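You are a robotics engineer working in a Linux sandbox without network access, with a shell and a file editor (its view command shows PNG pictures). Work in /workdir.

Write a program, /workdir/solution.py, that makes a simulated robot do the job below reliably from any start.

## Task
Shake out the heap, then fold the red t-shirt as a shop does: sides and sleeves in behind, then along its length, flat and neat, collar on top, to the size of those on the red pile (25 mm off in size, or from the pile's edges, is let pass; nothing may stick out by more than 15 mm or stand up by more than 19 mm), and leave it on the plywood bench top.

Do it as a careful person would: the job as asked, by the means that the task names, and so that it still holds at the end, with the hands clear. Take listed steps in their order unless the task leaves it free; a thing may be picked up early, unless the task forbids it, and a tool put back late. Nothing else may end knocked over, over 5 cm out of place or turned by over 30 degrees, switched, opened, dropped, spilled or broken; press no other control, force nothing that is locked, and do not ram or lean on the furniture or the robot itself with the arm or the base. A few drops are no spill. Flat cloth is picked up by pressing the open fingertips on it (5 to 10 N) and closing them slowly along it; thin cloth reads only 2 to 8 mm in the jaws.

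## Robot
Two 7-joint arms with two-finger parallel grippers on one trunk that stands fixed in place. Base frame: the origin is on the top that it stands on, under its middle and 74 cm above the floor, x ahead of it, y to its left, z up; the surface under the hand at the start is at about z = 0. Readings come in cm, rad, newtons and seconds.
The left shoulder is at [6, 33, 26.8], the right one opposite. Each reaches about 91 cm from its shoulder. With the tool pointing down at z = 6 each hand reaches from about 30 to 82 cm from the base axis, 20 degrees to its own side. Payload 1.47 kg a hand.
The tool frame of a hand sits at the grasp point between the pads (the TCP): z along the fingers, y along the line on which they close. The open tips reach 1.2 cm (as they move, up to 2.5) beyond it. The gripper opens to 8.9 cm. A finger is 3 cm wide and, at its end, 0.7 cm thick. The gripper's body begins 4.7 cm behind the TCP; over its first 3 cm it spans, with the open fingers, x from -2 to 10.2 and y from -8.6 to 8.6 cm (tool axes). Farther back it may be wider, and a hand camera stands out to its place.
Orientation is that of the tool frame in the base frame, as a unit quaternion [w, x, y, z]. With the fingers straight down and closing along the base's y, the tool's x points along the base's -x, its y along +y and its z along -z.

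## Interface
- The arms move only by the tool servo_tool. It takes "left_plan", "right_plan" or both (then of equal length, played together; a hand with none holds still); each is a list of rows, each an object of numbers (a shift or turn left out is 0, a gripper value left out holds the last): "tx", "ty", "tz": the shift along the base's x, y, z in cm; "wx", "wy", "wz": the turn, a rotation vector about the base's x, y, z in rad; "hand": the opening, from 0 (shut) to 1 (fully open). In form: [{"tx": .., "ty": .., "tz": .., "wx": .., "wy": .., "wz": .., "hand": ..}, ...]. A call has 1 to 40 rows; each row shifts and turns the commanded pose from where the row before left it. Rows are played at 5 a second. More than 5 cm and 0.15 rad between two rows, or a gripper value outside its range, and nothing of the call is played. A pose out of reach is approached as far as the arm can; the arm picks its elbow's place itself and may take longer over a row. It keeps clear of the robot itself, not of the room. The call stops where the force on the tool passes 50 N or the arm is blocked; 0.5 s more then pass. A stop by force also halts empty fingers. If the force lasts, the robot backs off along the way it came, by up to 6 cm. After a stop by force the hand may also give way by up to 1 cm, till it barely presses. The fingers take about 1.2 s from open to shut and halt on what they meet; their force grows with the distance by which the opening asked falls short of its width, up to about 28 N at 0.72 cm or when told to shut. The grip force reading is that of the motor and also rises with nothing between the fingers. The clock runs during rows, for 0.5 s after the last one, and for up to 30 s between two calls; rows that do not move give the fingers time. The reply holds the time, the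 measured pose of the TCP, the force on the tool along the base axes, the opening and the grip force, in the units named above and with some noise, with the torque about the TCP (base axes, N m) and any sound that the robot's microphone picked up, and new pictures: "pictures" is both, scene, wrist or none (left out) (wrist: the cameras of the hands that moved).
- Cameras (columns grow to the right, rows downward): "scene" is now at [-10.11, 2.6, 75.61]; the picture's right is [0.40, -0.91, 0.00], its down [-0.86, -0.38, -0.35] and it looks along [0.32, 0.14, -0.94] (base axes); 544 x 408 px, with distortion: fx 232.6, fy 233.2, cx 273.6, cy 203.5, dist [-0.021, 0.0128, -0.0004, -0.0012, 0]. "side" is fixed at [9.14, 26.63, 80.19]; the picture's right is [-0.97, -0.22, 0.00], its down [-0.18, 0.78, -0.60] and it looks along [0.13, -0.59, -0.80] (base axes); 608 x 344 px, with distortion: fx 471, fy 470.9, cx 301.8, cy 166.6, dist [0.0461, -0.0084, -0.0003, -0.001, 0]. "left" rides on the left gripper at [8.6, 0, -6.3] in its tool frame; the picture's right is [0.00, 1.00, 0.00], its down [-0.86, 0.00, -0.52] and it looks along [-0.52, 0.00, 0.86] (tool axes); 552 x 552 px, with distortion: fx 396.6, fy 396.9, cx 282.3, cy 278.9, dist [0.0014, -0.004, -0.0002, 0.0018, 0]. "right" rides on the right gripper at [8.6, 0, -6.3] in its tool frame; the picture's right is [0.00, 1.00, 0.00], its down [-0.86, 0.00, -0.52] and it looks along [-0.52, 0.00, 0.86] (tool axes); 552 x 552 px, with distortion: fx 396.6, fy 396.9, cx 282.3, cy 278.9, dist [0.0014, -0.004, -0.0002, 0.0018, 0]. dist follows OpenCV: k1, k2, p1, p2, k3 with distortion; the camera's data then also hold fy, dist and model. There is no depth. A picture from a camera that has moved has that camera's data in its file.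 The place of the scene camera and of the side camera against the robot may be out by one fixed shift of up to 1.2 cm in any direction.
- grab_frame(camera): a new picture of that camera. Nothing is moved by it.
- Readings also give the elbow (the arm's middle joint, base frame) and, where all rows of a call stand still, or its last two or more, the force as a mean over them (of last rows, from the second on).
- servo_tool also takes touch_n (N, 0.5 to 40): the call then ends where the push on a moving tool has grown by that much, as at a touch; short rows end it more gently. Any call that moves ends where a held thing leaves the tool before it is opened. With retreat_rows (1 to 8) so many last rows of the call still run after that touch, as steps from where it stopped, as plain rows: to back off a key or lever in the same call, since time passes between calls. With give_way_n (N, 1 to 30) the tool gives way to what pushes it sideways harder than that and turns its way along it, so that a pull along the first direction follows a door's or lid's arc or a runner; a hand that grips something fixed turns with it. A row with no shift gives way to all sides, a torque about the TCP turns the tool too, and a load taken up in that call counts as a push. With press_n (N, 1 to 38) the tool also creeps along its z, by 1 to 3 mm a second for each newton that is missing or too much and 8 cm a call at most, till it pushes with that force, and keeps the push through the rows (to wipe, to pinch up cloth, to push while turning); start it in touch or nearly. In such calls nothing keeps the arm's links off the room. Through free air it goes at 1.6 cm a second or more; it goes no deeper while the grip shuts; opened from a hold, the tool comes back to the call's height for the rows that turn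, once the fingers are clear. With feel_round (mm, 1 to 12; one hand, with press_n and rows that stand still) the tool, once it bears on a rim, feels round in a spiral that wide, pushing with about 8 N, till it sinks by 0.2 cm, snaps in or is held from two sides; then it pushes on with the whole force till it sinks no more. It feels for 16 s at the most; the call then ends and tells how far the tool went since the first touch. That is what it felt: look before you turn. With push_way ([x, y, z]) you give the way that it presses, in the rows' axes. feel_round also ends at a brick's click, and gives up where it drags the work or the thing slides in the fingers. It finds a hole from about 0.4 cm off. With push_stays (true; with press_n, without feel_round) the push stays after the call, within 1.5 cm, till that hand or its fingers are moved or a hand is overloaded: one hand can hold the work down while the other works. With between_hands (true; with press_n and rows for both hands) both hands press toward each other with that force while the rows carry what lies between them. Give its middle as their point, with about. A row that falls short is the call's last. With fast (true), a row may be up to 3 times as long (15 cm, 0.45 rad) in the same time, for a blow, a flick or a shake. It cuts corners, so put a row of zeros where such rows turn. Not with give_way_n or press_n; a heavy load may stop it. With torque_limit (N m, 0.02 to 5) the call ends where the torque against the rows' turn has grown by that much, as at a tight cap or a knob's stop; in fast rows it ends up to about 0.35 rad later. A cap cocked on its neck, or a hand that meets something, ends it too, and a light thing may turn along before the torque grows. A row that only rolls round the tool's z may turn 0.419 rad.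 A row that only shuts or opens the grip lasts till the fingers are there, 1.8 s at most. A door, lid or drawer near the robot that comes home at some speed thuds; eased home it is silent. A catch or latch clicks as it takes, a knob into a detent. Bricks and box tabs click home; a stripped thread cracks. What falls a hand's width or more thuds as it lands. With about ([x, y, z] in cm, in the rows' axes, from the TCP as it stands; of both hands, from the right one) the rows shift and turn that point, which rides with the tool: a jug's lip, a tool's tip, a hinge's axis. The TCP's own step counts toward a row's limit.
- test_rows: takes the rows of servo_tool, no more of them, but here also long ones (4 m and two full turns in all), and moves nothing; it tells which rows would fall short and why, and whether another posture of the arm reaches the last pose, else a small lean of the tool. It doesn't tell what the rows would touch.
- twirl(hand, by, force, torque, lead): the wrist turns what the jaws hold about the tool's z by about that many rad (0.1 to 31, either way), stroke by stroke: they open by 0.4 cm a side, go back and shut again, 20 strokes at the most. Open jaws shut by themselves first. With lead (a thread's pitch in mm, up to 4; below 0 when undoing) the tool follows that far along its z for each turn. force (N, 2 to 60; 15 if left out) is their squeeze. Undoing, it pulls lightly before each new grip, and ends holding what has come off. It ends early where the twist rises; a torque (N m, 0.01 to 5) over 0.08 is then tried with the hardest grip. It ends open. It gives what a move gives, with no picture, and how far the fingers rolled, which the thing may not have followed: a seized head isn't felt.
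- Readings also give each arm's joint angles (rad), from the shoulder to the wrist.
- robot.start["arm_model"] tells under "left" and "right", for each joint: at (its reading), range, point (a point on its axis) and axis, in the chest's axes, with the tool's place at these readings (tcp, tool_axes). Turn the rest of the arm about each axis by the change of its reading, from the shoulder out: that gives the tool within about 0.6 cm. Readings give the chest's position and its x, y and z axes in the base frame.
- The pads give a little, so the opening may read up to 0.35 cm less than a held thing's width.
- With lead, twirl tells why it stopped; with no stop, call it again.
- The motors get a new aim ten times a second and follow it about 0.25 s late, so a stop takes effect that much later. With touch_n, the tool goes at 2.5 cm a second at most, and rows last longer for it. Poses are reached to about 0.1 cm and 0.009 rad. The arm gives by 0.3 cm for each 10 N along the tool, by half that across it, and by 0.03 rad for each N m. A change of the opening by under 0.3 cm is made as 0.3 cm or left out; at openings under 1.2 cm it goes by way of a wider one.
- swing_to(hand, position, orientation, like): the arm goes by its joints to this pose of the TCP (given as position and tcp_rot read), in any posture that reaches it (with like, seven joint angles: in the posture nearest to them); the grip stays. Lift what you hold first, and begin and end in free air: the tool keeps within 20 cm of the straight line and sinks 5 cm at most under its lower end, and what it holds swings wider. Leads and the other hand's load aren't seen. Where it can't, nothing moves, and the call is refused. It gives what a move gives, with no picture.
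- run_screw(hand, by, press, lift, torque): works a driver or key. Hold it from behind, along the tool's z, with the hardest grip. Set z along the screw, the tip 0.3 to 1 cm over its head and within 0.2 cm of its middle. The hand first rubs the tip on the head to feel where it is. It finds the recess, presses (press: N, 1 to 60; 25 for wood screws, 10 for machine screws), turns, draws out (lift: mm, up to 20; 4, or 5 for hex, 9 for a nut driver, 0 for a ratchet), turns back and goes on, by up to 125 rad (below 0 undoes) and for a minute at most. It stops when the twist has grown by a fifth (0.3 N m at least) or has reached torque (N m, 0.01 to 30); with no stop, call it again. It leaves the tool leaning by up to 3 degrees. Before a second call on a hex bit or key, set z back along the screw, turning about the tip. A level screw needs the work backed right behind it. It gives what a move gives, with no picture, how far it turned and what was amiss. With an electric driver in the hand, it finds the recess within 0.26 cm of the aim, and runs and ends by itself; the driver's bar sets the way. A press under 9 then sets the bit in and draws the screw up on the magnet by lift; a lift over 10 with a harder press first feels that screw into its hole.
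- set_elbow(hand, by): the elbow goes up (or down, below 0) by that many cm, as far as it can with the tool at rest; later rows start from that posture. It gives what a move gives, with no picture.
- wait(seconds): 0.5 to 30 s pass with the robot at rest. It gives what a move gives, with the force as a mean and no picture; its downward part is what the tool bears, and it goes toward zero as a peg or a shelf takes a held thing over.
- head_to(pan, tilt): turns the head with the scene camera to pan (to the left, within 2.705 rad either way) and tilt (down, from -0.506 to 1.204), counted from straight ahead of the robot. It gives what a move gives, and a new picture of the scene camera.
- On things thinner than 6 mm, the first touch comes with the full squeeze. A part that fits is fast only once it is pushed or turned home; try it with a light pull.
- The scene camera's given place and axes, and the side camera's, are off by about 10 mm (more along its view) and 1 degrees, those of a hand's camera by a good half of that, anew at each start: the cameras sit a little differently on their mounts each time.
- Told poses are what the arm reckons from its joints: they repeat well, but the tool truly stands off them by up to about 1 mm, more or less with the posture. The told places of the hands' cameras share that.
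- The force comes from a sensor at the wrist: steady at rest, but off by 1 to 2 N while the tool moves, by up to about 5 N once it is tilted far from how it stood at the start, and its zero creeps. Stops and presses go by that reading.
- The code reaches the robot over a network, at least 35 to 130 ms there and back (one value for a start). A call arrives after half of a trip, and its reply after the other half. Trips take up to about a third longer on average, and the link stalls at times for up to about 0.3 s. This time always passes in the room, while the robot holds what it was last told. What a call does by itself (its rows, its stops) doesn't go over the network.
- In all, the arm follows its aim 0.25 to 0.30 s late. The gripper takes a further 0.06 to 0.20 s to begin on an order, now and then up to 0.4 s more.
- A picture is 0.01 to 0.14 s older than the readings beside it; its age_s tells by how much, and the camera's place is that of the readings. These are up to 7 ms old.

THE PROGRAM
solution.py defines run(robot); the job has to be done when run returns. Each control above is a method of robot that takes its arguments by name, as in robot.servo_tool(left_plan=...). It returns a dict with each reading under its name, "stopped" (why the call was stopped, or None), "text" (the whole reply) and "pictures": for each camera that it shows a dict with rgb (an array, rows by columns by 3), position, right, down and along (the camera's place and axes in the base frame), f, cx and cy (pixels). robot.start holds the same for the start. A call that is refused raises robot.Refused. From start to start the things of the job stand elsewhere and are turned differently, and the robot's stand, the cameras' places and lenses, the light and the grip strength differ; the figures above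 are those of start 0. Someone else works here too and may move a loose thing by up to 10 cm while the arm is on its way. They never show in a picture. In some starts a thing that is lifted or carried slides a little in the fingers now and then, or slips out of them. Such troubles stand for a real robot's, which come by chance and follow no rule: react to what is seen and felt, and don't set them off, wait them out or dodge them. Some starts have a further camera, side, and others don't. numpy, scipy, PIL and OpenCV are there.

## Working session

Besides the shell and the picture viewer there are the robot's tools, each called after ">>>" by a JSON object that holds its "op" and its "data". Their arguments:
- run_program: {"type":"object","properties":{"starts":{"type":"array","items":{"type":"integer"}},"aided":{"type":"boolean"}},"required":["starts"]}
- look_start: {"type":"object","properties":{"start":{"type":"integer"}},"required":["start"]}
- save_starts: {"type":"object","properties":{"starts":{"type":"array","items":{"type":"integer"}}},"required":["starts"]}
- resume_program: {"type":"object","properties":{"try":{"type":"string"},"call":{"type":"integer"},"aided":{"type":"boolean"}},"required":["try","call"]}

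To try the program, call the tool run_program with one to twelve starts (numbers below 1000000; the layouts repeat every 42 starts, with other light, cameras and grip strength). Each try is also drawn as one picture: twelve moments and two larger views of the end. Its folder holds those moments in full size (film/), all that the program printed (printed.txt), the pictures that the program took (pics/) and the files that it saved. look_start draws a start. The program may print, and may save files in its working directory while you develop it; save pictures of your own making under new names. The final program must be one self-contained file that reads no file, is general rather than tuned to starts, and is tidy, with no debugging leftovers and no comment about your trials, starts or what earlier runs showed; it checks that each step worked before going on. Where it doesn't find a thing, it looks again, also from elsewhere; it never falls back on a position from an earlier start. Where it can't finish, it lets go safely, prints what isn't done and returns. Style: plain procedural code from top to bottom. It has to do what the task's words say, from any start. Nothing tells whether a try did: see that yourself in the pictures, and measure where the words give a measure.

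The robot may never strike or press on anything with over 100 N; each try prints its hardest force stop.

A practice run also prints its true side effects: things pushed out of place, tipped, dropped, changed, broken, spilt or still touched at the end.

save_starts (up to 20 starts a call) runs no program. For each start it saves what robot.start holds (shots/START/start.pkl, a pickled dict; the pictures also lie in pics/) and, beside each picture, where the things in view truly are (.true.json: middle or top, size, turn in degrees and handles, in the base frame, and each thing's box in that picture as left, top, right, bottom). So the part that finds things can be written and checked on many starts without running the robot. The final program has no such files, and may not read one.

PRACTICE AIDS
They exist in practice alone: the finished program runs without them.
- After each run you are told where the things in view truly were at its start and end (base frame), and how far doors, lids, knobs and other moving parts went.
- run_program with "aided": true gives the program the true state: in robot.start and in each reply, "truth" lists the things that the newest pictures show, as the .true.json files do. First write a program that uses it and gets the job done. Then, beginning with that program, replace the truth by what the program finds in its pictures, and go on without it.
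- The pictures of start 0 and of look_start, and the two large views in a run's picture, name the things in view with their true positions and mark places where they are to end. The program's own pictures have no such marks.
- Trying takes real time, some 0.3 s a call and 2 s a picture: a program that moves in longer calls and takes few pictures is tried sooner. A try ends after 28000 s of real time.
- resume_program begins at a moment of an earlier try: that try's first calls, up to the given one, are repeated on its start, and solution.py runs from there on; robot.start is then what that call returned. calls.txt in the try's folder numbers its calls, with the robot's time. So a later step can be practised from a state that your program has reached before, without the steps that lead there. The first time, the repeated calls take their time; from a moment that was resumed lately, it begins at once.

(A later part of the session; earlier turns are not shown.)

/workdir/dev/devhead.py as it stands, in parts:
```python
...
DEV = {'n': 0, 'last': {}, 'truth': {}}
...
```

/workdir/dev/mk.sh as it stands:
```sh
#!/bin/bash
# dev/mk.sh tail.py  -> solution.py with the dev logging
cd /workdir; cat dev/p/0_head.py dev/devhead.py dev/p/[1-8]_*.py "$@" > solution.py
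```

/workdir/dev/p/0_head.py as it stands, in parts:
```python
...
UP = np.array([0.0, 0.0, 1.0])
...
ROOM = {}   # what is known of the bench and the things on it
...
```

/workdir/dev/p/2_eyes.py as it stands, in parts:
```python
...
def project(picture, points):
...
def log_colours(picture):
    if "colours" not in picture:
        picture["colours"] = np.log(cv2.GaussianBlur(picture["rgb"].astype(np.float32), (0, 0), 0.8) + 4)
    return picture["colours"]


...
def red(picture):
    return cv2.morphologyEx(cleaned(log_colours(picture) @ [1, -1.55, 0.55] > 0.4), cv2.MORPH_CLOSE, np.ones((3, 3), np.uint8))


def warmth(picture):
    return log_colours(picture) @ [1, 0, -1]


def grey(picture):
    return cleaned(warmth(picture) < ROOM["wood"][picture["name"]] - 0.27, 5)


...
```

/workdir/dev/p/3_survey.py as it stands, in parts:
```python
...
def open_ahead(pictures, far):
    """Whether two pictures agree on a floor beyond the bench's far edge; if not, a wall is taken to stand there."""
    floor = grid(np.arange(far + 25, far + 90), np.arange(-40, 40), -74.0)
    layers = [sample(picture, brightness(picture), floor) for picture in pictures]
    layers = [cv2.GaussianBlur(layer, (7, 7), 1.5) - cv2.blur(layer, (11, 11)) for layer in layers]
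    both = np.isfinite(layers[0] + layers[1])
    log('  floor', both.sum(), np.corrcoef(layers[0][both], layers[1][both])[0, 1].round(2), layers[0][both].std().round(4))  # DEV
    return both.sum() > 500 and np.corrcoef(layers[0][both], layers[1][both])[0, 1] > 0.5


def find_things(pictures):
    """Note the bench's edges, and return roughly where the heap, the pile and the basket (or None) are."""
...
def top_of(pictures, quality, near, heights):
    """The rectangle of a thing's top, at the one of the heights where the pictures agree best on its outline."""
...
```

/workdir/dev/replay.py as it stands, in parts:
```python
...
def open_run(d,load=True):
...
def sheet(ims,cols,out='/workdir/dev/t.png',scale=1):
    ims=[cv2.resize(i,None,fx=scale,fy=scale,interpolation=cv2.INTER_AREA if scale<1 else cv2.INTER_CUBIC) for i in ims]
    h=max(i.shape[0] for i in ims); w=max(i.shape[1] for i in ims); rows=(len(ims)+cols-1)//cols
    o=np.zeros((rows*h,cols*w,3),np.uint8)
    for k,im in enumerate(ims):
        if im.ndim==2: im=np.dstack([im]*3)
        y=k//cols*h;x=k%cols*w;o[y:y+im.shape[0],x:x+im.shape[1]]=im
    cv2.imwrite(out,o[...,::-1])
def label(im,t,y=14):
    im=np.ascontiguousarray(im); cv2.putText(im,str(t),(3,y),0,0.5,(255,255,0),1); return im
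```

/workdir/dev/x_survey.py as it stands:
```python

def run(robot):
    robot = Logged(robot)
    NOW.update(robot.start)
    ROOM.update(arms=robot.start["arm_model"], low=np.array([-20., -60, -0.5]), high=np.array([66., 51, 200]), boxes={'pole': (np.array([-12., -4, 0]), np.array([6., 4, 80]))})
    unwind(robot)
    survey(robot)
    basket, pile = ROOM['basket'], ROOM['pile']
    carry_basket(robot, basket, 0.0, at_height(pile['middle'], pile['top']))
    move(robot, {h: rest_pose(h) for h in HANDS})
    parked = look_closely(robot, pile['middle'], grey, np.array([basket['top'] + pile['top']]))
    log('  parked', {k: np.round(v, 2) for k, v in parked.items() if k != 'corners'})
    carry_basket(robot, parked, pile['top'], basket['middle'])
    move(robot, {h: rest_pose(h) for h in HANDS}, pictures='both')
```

View /workdir/runs/009_start1/film.png

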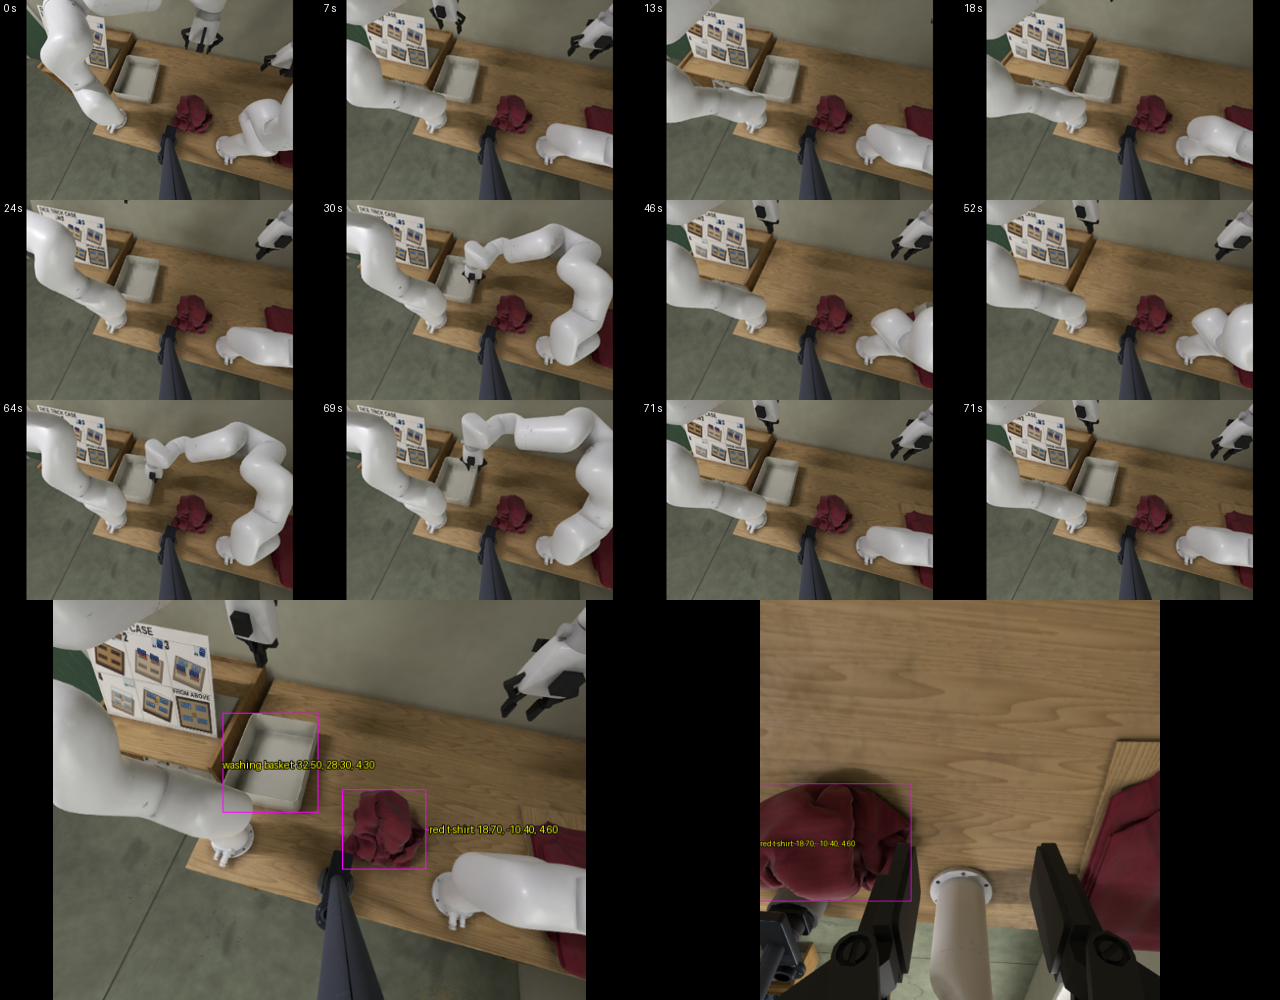

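```bash
cd /workdir; cat > dev/t1.py <<'EOF'
exec(open('/workdir/dev/replay.py').read())
ims=[]
for s in (1,5,19):
    calls=open_run(f'009_start{s}')
    P=[(r,p) for r in calls[1:] for p in r['pictures'].values()]
    for r,p in [P[8],P[9],P[12]]:
        im=p['rgb'].copy()
        for t in r['truth']:
            if t['name'].startswith('folded'):
                c=np.array(t['centre']); a=np.radians(t['yaw']); u=np.array([np.cos(a),np.sin(a),0]); v=np.cross(UP,u)
                Q=np.array([c+i*t['size'][0]/2*u+j*t['size'][1]/2*v+[0,0,t['size'][2]/2] for i,j in((-1,-1),(-1,1),(1,1),(1,-1))])
                if c[2]>3: cv2.polylines(im,[project(p,Q).astype(np.int32)],True,(0,255,0),1)
                print(s,t)
        ims.append(label(im,f"{s} #{r['n']} {np.round(p['position'])}"))
sheet(ims,3,scale=0.85)
EOF
python3 dev/t1.py | head -4
```

```text
1 {'name': 'folded red t-shirt', 'centre': [21.9, -69.8, 3.7], 'size': [28.6, 37.2, 2.0], 'yaw': -84.0, 'tilt': 0, 'foot_top_z': [2.8, 4.7]}
1 {'name': 'folded red t-shirt', 'centre': [23.3, -68.7, 1.7], 'size': [28.6, 37.2, 2.0], 'yaw': -87.0, 'tilt': 0, 'foot_top_z': [0.4, 3.0]}
1 {'name': 'folded red t-shirt', 'centre': [21.9, -69.8, 3.7], 'size': [28.6, 37.2, 2.0], 'yaw': -84.0, 'tilt': 0, 'foot_top_z': [2.8, 4.7]}
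5 {'name': 'folded red t-shirt', 'centre': [35.0, 34.9, 3.7], 'size': [28.6, 37.2, 2.0], 'yaw': 94.0, 'tilt': 0, 'foot_top_z': [2.8, 4.7]}
```

View /workdir/dev/t.png

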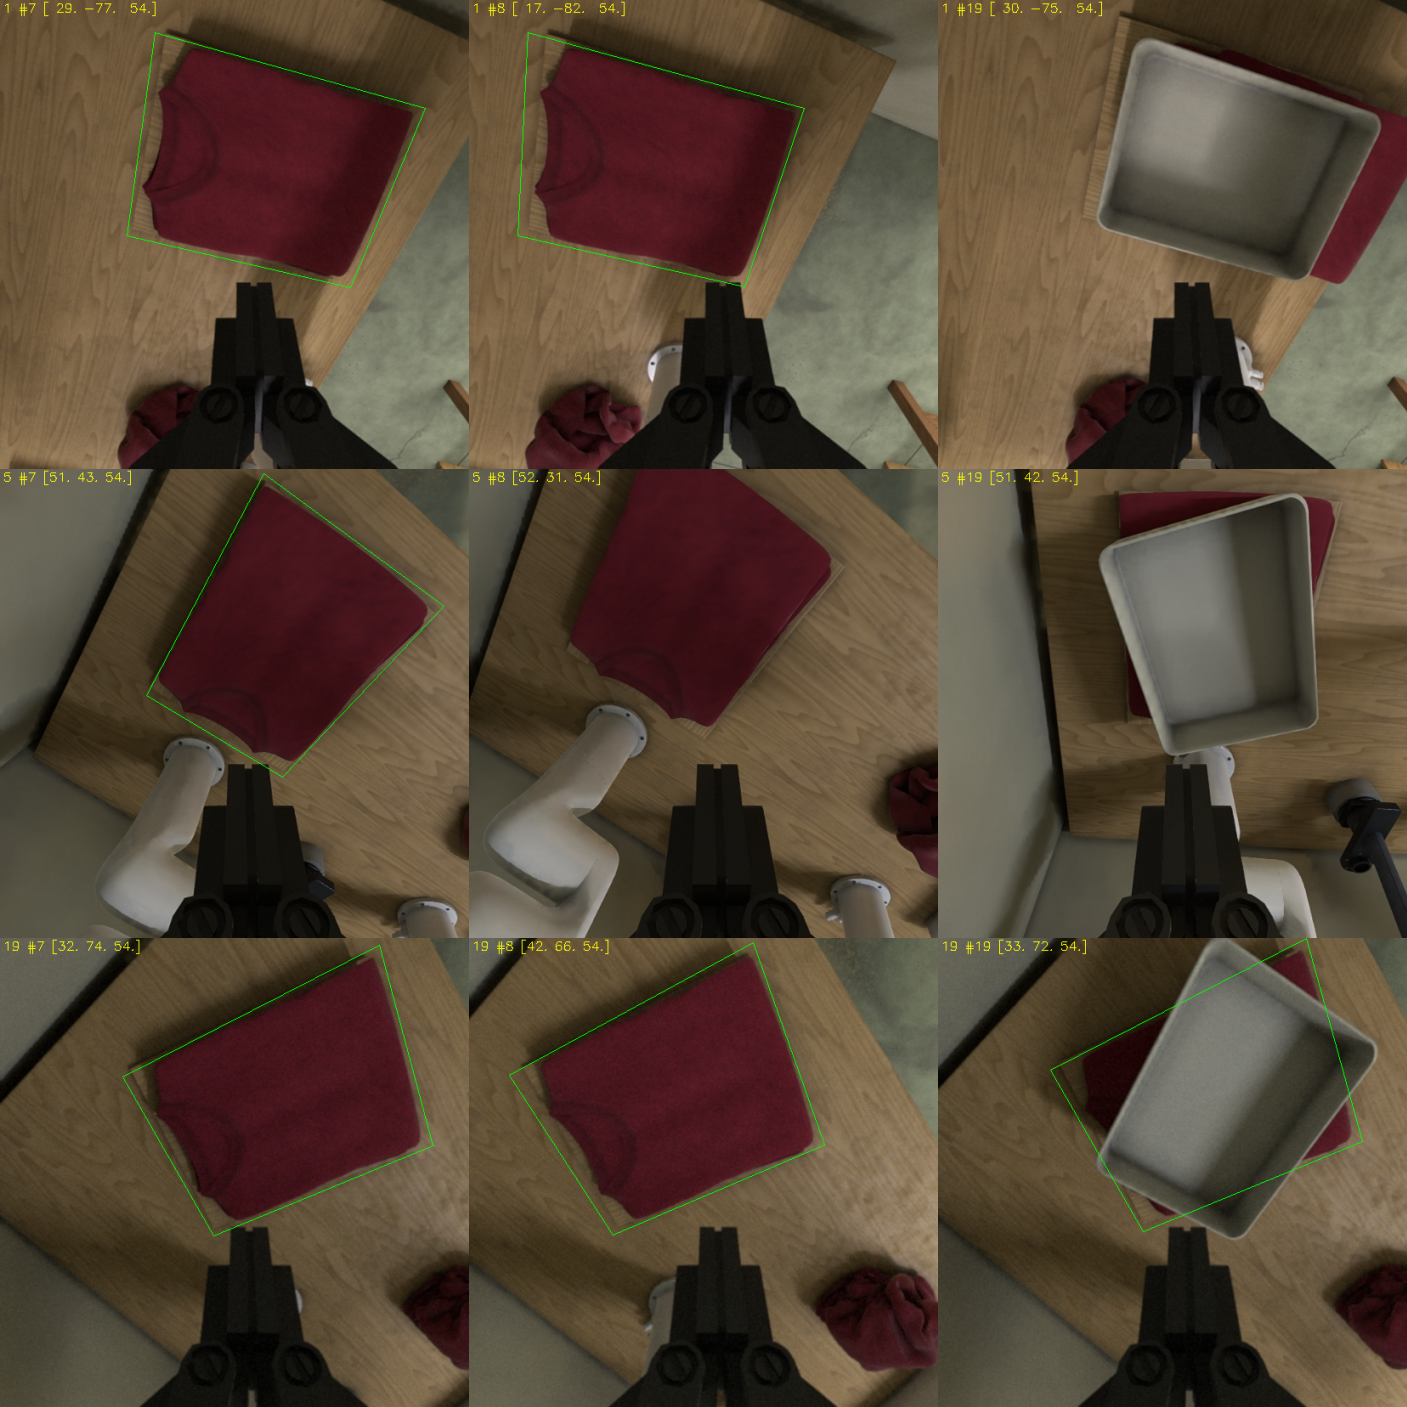

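```bash
cd /workdir; cat > dev/t1.py <<'EOF'
exec(open('/workdir/dev/replay.py').read())
ims=[]
for s in (0,15,21,5,6,19,23,17):
    calls=open_run(f'009_start{s}')
    P=[(r,p) for r in calls[1:] for p in r['pictures'].values()]
    r,p=P[12]
    L=log_colours(p); rg=L@[1,-1,0]; rb=L@[1,0,-1]; gb=L@[0,1,-1]
    print(s,ROOM['wood'],np.percentile(rg[:320][red(p)[:320]==0],[10,30,65]).round(2).tolist(), np.percentile((P[0][1]['rgb'][:320].astype(float)),[50]))
    ims+= [label(p['rgb'].copy(),s), np.clip(rb*250,0,255).astype(np.uint8), np.clip((rg+0.1)*450,0,255).astype(np.uint8)]
sheet(ims,6,scale=0.45)
EOF
python3 dev/t1.py; cat dev/e3.py
```

```text
0 {'right': np.float64(0.5870451927185059), 'left': np.float64(0.5582839965820312)} [0.04, 0.05, 0.21] [85.]
15 {'right': np.float64(0.6168434619903564), 'left': np.float64(0.6878679752349853)} [0.03, 0.06, 0.21] [105.]
21 {'right': np.float64(0.7069449424743652), 'left': np.float64(0.6075555205345153)} [0.11, 0.14, 0.29] [100.]
5 {'right': np.float64(0.5959099531173706), 'left': np.float64(0.5058841705322266)} [0.0, 0.02, 0.17] [62.]
6 {'right': np.float64(0.556315004825592), 'left': np.float64(0.5282536745071411)} [0.01, 0.04, 0.2] [71.]
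19 {'right': np.float64(0.4889079093933106), 'left': np.float64(0.523561954498291)} [-0.0, 0.01, 0.17] [90.]
23 {'right': np.float64(0.7643805980682373), 'left': np.float64(0.6596550941467285)} [0.06, 0.08, 0.24] [85.]
17 {'right': np.float64(0.6484065055847168), 'left': np.float64(0.6084203720092773)} [0.04, 0.06, 0.23] [98.]
def hang_pose(h, x, y):
    for z in range(94, 60, -2):
        for tilt in (80, 90):
            R = tool(heading(h, (x, y)), tilt)
            q, e = ik(h, (x, y, z), R)
            if e < 0.2 and q[3] > 0.55: return np.array([x, y, z], float), R

def high_pose(h, p):
    for tilt in range(10, 91, 10):
        R = tool(heading(h, p), tilt)
        q, e = ik(h, p, R)
        if e < 0.2 and q[3] > 0.75 and q[5] < 2.0: break
    return np.array(p, float), R

def lowest(c, x, y, z):
    m = blob_near(red_mask(c['rgb']), project(c, (x, y, z)))
    d = rays(c, pixels(m))
    P = c['position'] + d * ((x - c['position'][0]) / d[:, 0])[:, None]
    return P[np.argmin(P[:, 2])]

def trailing_tip(c, near, inset=2.5):
    m = blob_near(red_mask(c['rgb']), project(c, near))
    P = on_plane(c, pixels(m), 0.6)[:, :2]
    tip = P[np.argmin(P[:, 0])]
    tip = P[(P[:, 0] < tip[0] + 0.5) & (np.linalg.norm(P - tip, axis=1) < 3)].mean(0)
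    d = P[np.linalg.norm(P - tip, axis=1) < 6].mean(0) - tip
    d /= np.linalg.norm(d)
    return tip + inset * d, d

def pinch_rot(h, p, close_deg):
    best = None
    for yaw in (close_deg - 90, close_deg + 90):
        for tilt in (0, 15, -15, 30, -30):
            R = tool(yaw, tilt)
            q, e = ik(h, (p[0], p[1], 2.3), R)
            cost = 50 * (e > 0.2) + abs(tilt) / 10 + abs(q[6]) + 5 * (q[3] > 3.0) + 5 * (q[3] < 0.5)
            if best is None or cost < best[0]: best = cost, R
    return best[1]

def pinch(h, p, R, w=5.0):
    z = -R[2, 2] * tip_reach(w) + 1.5 * abs(R[2, 0])
    at = np.r_[p[:2] - tip_reach(w) * R[:2, 2], z]
    go({h: (at + [0, 0, 5], R), h + '_hand': w / 8.88}, {h: (at + [0, 0, 0.4], R), 'rows': 2}, tag='down')
    rows = [{}, {}] + [{'hand': float(v)} for v in np.linspace(w / 8.88, 0, 7)[1:]] + [{}]
    return note(S['robot'].servo_tool(**{h + '_plan': rows}, press_n=7), 'pinch')

def look_pose(h, p, z=22):
    yaw = heading(h, p)
    R = tool(yaw, 15)
    return np.array([p[0], p[1], z]), R

def run(robot):
    S['robot'] = robot; S['model'] = robot.start['arm_model']
    note(robot.start)
    sh = shirt(robot.start)
    bench = [x for x in robot.start['truth'] if x['name'].startswith('plywood')][0]['top']
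    y0 = 12.0 if bench[1] > 15 else -12.0
    X = 28.0
    wait = {h: (np.array([38, 30 * SIDE[h], 30.0]), tool(-20 * SIDE[h], 0)) for h in SIDE}
    for h in SIDE: swing(h, *wait[h])
    note(robot.head_to(pan=0.0, tilt=0.85), 'head')
    c = np.array(sh['centre'])
    h = 'right' if c[1] < 0 else 'left'
    go({h: ((c[0], c[1], sh['top_z'] + 8), tool(heading(h, c))), h + '_hand': 0.55}, {h: ((c[0], c[1], sh['top_z'] - 2.0), None), 'step': 4})
    go({h + '_hand': 0}, tag='shut')
    for k in range(3):
        p, R = hang_pose(h, X, y0)
        legs = [{h: high_pose(h, (X + 4, y0, 45)), OTHER[h]: wait[OTHER[h]], OTHER[h] + '_hand': 0.56}, {h: (p, R)}, {'rows': 2}]
        r = go(*legs, pictures='scene', tag='hang')
        low = lowest(r['pictures']['scene'], X, y0, 60)
        length = p[2] - low[2]
        log('low', low, 'length', length)
        r = go({h: high_pose(h, (X + 3, y0, length - 1))}, {h: high_pose(h, (X + 27, y0, length - 17)), 'step': 5}, pictures='scene', tag='trail')
        g, d = trailing_tip(r['pictures']['scene'], (X + 15, y0, 0))
        o = OTHER[h]
        r = go({o: look_pose(o, g - [3, 0])}, pictures='wrist', tag='look')
        g2, d = trailing_tip(r['pictures'][o], np.r_[g, 0])
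        log('tip scene', g, 'wrist', g2, d)
        R = pinch_rot(o, g2, np.degrees(np.arctan2(d[1], d[0])) + 90)
        pinch(o, g2, R)
        if k == 2: break
        go({o: (pose(o)[0] + [0, 0, 8], None), h + '_hand': 0.56, 'rows': 4}, tag='let go', pictures='wrist')
        p = pose(h)[0]
        go({h: high_pose(h, (45, 30 * SIDE[h], max(p[2], 35)))}, tag='away')
        h = o
    span = length - 12
    go({h: high_pose(h, (42, SIDE[h] * 25, 62)), o: high_pose(o, (38, SIDE[o] * 15, 35))},
       {a: ((40, y0 * 0.6 + SIDE[a] * span / 2, 66), tool(-30 * SIDE[a], 45)) for a in SIDE}, tag='both up', pictures='scene')
    note(robot.head_to(pan=0.0, tilt=0.6), 'head')
    go({a: ((40, y0 * 0.6 + SIDE[a] * (span / 2 + 10), 66), None) for a in SIDE}, step=0.5, touch_n=3, tag='stretch', pictures='both')
    note(robot.wait(seconds=0.5), 'wait')
    log(S['r']['text'])
```

View /workdir/dev/t.png

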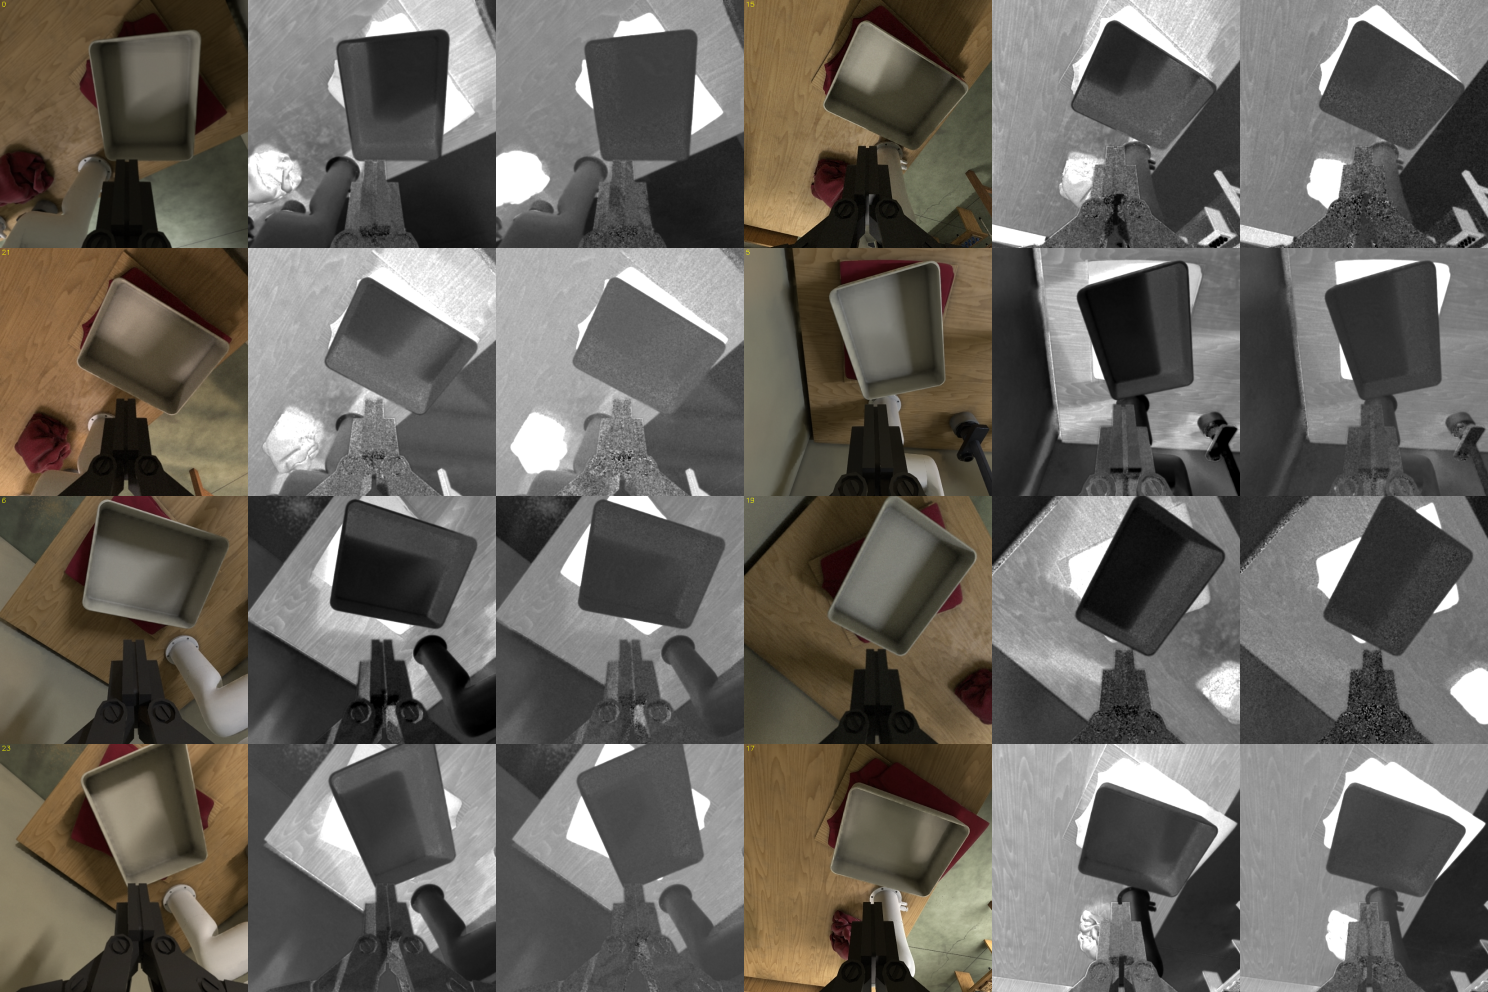

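```bash
cd /workdir; python3 - <<'EOF'
import re
p='dev/p/2_eyes.py'; s=open(p).read()
s=s.replace('''    return log_colours(picture) @ [1, 0, -1]''','''    return cv2.blur(log_colours(picture) @ [1, -1.25, 0.25], (3, 3))''')
s=s.replace('''ROOM["wood"][picture["name"]] - 0.27, 5)''','''ROOM["wood"][picture["name"]] - 0.075, 5)''')
open(p,'w').write(s)
p='dev/p/3_survey.py'; s=open(p).read()
s=s.replace('''cv2.GaussianBlur(layer, (7, 7), 1.5) - cv2.blur(layer, (11, 11)) for layer in layers]''','''cv2.GaussianBlur(layer, (7, 7), 1.5) for layer in layers]
    layers = [layer - cv2.blur(layer, (11, 1)) for layer in layers]''')
open(p,'w').write(s)
EOF
dev/mk.sh dev/x_survey.py
cat > dev/t1.py <<'EOF'
exec(open('/workdir/dev/replay.py').read())
ims=[]
def tr(r,n): return [(t['centre'],t['yaw']) for t in r['truth'] if t['name'].startswith(n)][:1]
def show(b): return f"{b['middle'][:2]} {np.degrees(np.arctan2(b['axis'][1],b['axis'][0]))%180:.0f} {b['length']:.1f}x{b['width']:.1f} top {b['top']:.1f}"
for s in (0,1,2,15,17,21,5,6,11,19,23,39):
    calls=open_run(f'009_start{s}')
    P=[(r,p) for r in calls[1:] for p in r['pictures'].values()]
    print('==',s)
    heap,pile,basket=find_things([p for r,p in P[:8]])
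    print(ROOM['wood'],ROOM['far'],ROOM['ends'],ROOM['open_ahead'],heap.mean(0),pile.mean(0),basket.mean(0))
    g,rd=DEV['maps']; im=np.dstack([np.nan_to_num(rd)*255,np.nan_to_num(g)*255,np.isnan(g)*120]).astype(np.uint8)[::-1,::-1]; ims.append(label(im,s))
    b=top_of([P[8][1],P[9][1]],red,pile.mean(0),np.arange(1,10,.4)); print('  pile',show(b),tr(P[8][0],'folded'))
    k=top_of([P[10][1],P[11][1]],grey,basket.mean(0),np.arange(4,14,.4)); print('  bask',show(k),tr(P[10][0],'wash'))
    k=top_of([P[12][1],P[13][1]],grey,b['middle'],np.arange(8,18,.4)); print('  park',show(k),tr(P[12][0],'wash'))
sheet(ims,3)
EOF
python3 dev/t1.py 2>&1 | sed 's/np.float64//g'
```

```text
== 0
  floor 2560 -0.15 0.0034
{'right': (0.11697130137019686), 'left': (0.09603805541992187)} 73.5 [-91.5 108.5] False [16.3 -5.4  0. ] [ 17.2 -67.3   0. ] [45.9 31.   0. ]
  pile [ 19.8 -64.6] 8 35.8x28.6 top 3.8 [([20.3, -65.1, 3.7], -82.0)]
  bask [46.3 27.4] 151 30.4x23.2 top 9.2 [([46.3, 27.1, 4.3], 151.0)]
  park [ 19.9 -64.6] 151 30.5x23.1 top 13.6 [([20.3, -64.6, 8.9], 151.0)]
== 1
  floor 2471 0.06 0.0037
{'right': (0.12295984692043728), 'left': (0.11389533678690592)} 74.0 [-96.  104.5] False [ 17.5 -11.6   0. ] [ 20.1 -72.1   0. ] [31.9 29.9  0. ]
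  pile [ 21.2 -69.7] 5 35.7x28.3 top 2.6 [([21.9, -69.8, 3.7], -84.0)]
  bask [34.2 28.4] 4 30.8x23.2 top 8.0 []
  park [ 21.3 -69.6] 3 29.8x22.8 top 12.4 [([21.5, -69.6, 9.0], -176.0)]
== 2
  floor 2400 -0.21 0.0035
{'right': (0.12292548682954575), 'left': (0.11779620912339951)} 74.0 [-97. 102.] False [ 17.6 -11.5   0. ] [ 13.9 -70.7   0. ] [30.8 15.6  0. ]
  pile [ 15.8 -68.5] 5 35.3x28.1 top 3.4 [([16.5, -68.6, 3.7], -83.0)]
  bask [33.5 14.9] 176 30.2x23.1 top 8.8 [([33.4, 15.3, 4.3], 176.0)]
  park [ 12.9 -62.3] 174 36.1x34.3 top 12.8 [([15.6, -68.3, 8.9], 176.0)]
== 15
  floor 2400 -0.06 0.0041
{'right': (0.10054475466410319), 'left': (0.1255934178829193)} 74.0 [-94.5 104. ] False [ 18.7 -11.5   0. ] [ 17.  -60.1   0. ] [46.4 19.9  0. ]
  pile [ 18.6 -59.6] 168 35.1x27.8 top 3.4 []
  bask [45.2 17.4] 176 29.9x22.9 top 8.8 [([45.0, 17.1, 4.3], 175.0)]
  park [ 18.8 -59.2] 176 29.9x23.0 top 12.0 [([18.5, -59.3, 9.0], 176.0)]
== 17
  floor 2800 0.2 0.0023
{'right': (0.11857702930768331), 'left': (0.07503889666663274)} 69.0 [-95. 103.] False [ 12.6 -11.4   0. ] [ 11.2 -61.1   0. ] [34. 20.  0.]
  pile [ 12.8 -59.3] 164 35.7x28.3 top 3.0 []
  bask [36.6 19.4] 177 30.2x23.0 top 8.8 [([36.0, 19.2, 4.3], 177.0)]
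  park [ 12.4 -58.7] 176 29.6x23.4 top 12.8 [([12.3, -59.0, 9.0], 176.0)]
== 21
  floor 2400 0.03 0.0034
{'right': (0.18600456913312277), 'left': (0.12841268744733597)} 74.0 [-95.7 103.5] False [ 18.7 -11.9   0. ] [ 14.5 -69.8   0. ] [48.7 17.7  0. ]
  pile [ 15.8 -67.6] 5 35.3x28.1 top 3.0 [([16.2, -67.5, 3.7], -85.0)]
  bask [48.8 16. ] 11 30.0x23.0 top 8.0 [([48.5, 15.9, 4.3], -169.0)]
  park [ 14.6 -64.7] 11 30.3x27.9 top 12.8 [([15.2, -67.3, 9.0], -169.0)]
== 5
  floor 3520 0.94 0.0244
{'right': (0.10352191825707752), 'left': (0.0991762081782023)} 60.5 [-77.   62.5] True [ 34.6 -24.9   0. ] [34.6 35.6  0. ] [ 26.2 -61.6   0. ]
  pile [35.4 35. ] 4 35.6x28.4 top 3.8 [([35.0, 34.9, 3.7], 94.0)]
  bask [ 26.6 -55.9] 19 29.7x23.2 top 8.0 []
  park [35.8 35.3] 19 30.1x23.0 top 13.6 [([35.8, 35.3, 9.0], 19.0)]
== 6
  floor 3590 0.68 0.0164
{'right': (0.09987347722053527), 'left': (0.11550899578465355)} 60.0 [-77.  62.] True [ 34.  -24.7   0. ] [37.4 22.9  0. ] [ 25.9 -63.1   0. ]
  pile [38.7 22.2] 4 35.3x28.1 top 3.8 [([37.3, 22.5, 3.7], 94.0)]
  bask [ 28.6 -56.5] 29 29.8x23.2 top 8.4 [([28.5, -57.2, 4.3], 29.0)]
  park [38.5 21.1] 30 29.8x22.9 top 13.2 [([38.1, 22.1, 9.0], 29.0)]
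== 11
  floor 3520 0.85 0.0121
{'right': (0.14336239364412096), 'left': (0.12226421568128797)} 60.5 [-47.5  90. ] True [35.7  5.8  0. ] [32.3 63.   0. ] [ 28.5 -23.9   0. ]
  pile [33.5 61.6] 179 34.9x27.7 top 3.8 [([32.1, 62.0, 3.7], 89.0)]
  bask [ 29.7 -20.9] 12 30.5x23.2 top 8.0 []
  park [34.8 61.2] 13 29.8x22.8 top 13.2 [([34.0, 61.6, 9.0], 12.0)]
== 19
  floor 3520 0.73 0.0113
{'right': (0.06421412097083197), 'left': (0.09301973713768852)} 61.0 [-47.5  91. ] True [35.   6.3  0. ] [32.1 64.3  0. ] [ 29.6 -31.6   0. ]
  pile [32.5 62.5] 165 35.5x28.3 top 3.0 [([31.8, 62.8, 3.7], 75.0)]
  bask [ 30.3 -28.7] 20 31.0x23.7 top 8.0 []
  park [33.1 62.8] 20 30.0x23.0 top 12.8 [([32.9, 63.0, 9.0], 20.0)]
== 23
  floor 3600 0.82 0.0175
{'right': (0.18427464167277016), 'left': (0.14338018894195556)} 60.0 [-87.5  51. ] True [ 33.9 -33.6   0. ] [37.3 22.4  0. ] [ 26.1 -69.2   0. ]
  pile [38.  21.9] 15 35.5x28.4 top 2.2 [([36.7, 21.9, 3.7], 106.0)]
  bask [ 26.9 -62.4] 155 30.5x23.5 top 7.6 [([27.4, -63.3, 4.3], -25.0)]
  park [38.5 21. ] 155 30.1x23.1 top 12.0 [([38.4, 21.9, 8.9], -25.0)]
== 39
  floor 3520 0.86 0.0131
{'right': (0.1519102030330234), 'left': (0.16831214759084911)} 60.0 [-77.   62.5] True [ 34.1 -23.5   0. ] [37.2 32.8  0. ] [ 23.1 -62.    0. ]
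  pile [37.4 32. ] 178 35.2x28.0 top 4.2 [([37.6, 31.5, 3.7], 88.0)]
  bask [ 25.9 -59.9] 11 29.8x23.0 top 8.0 [([26.0, -59.7, 4.3], 10.0)]
  park [37.3 33.3] 10 30.2x23.1 top 13.2 [([37.4, 32.3, 9.0], 10.0)]
```

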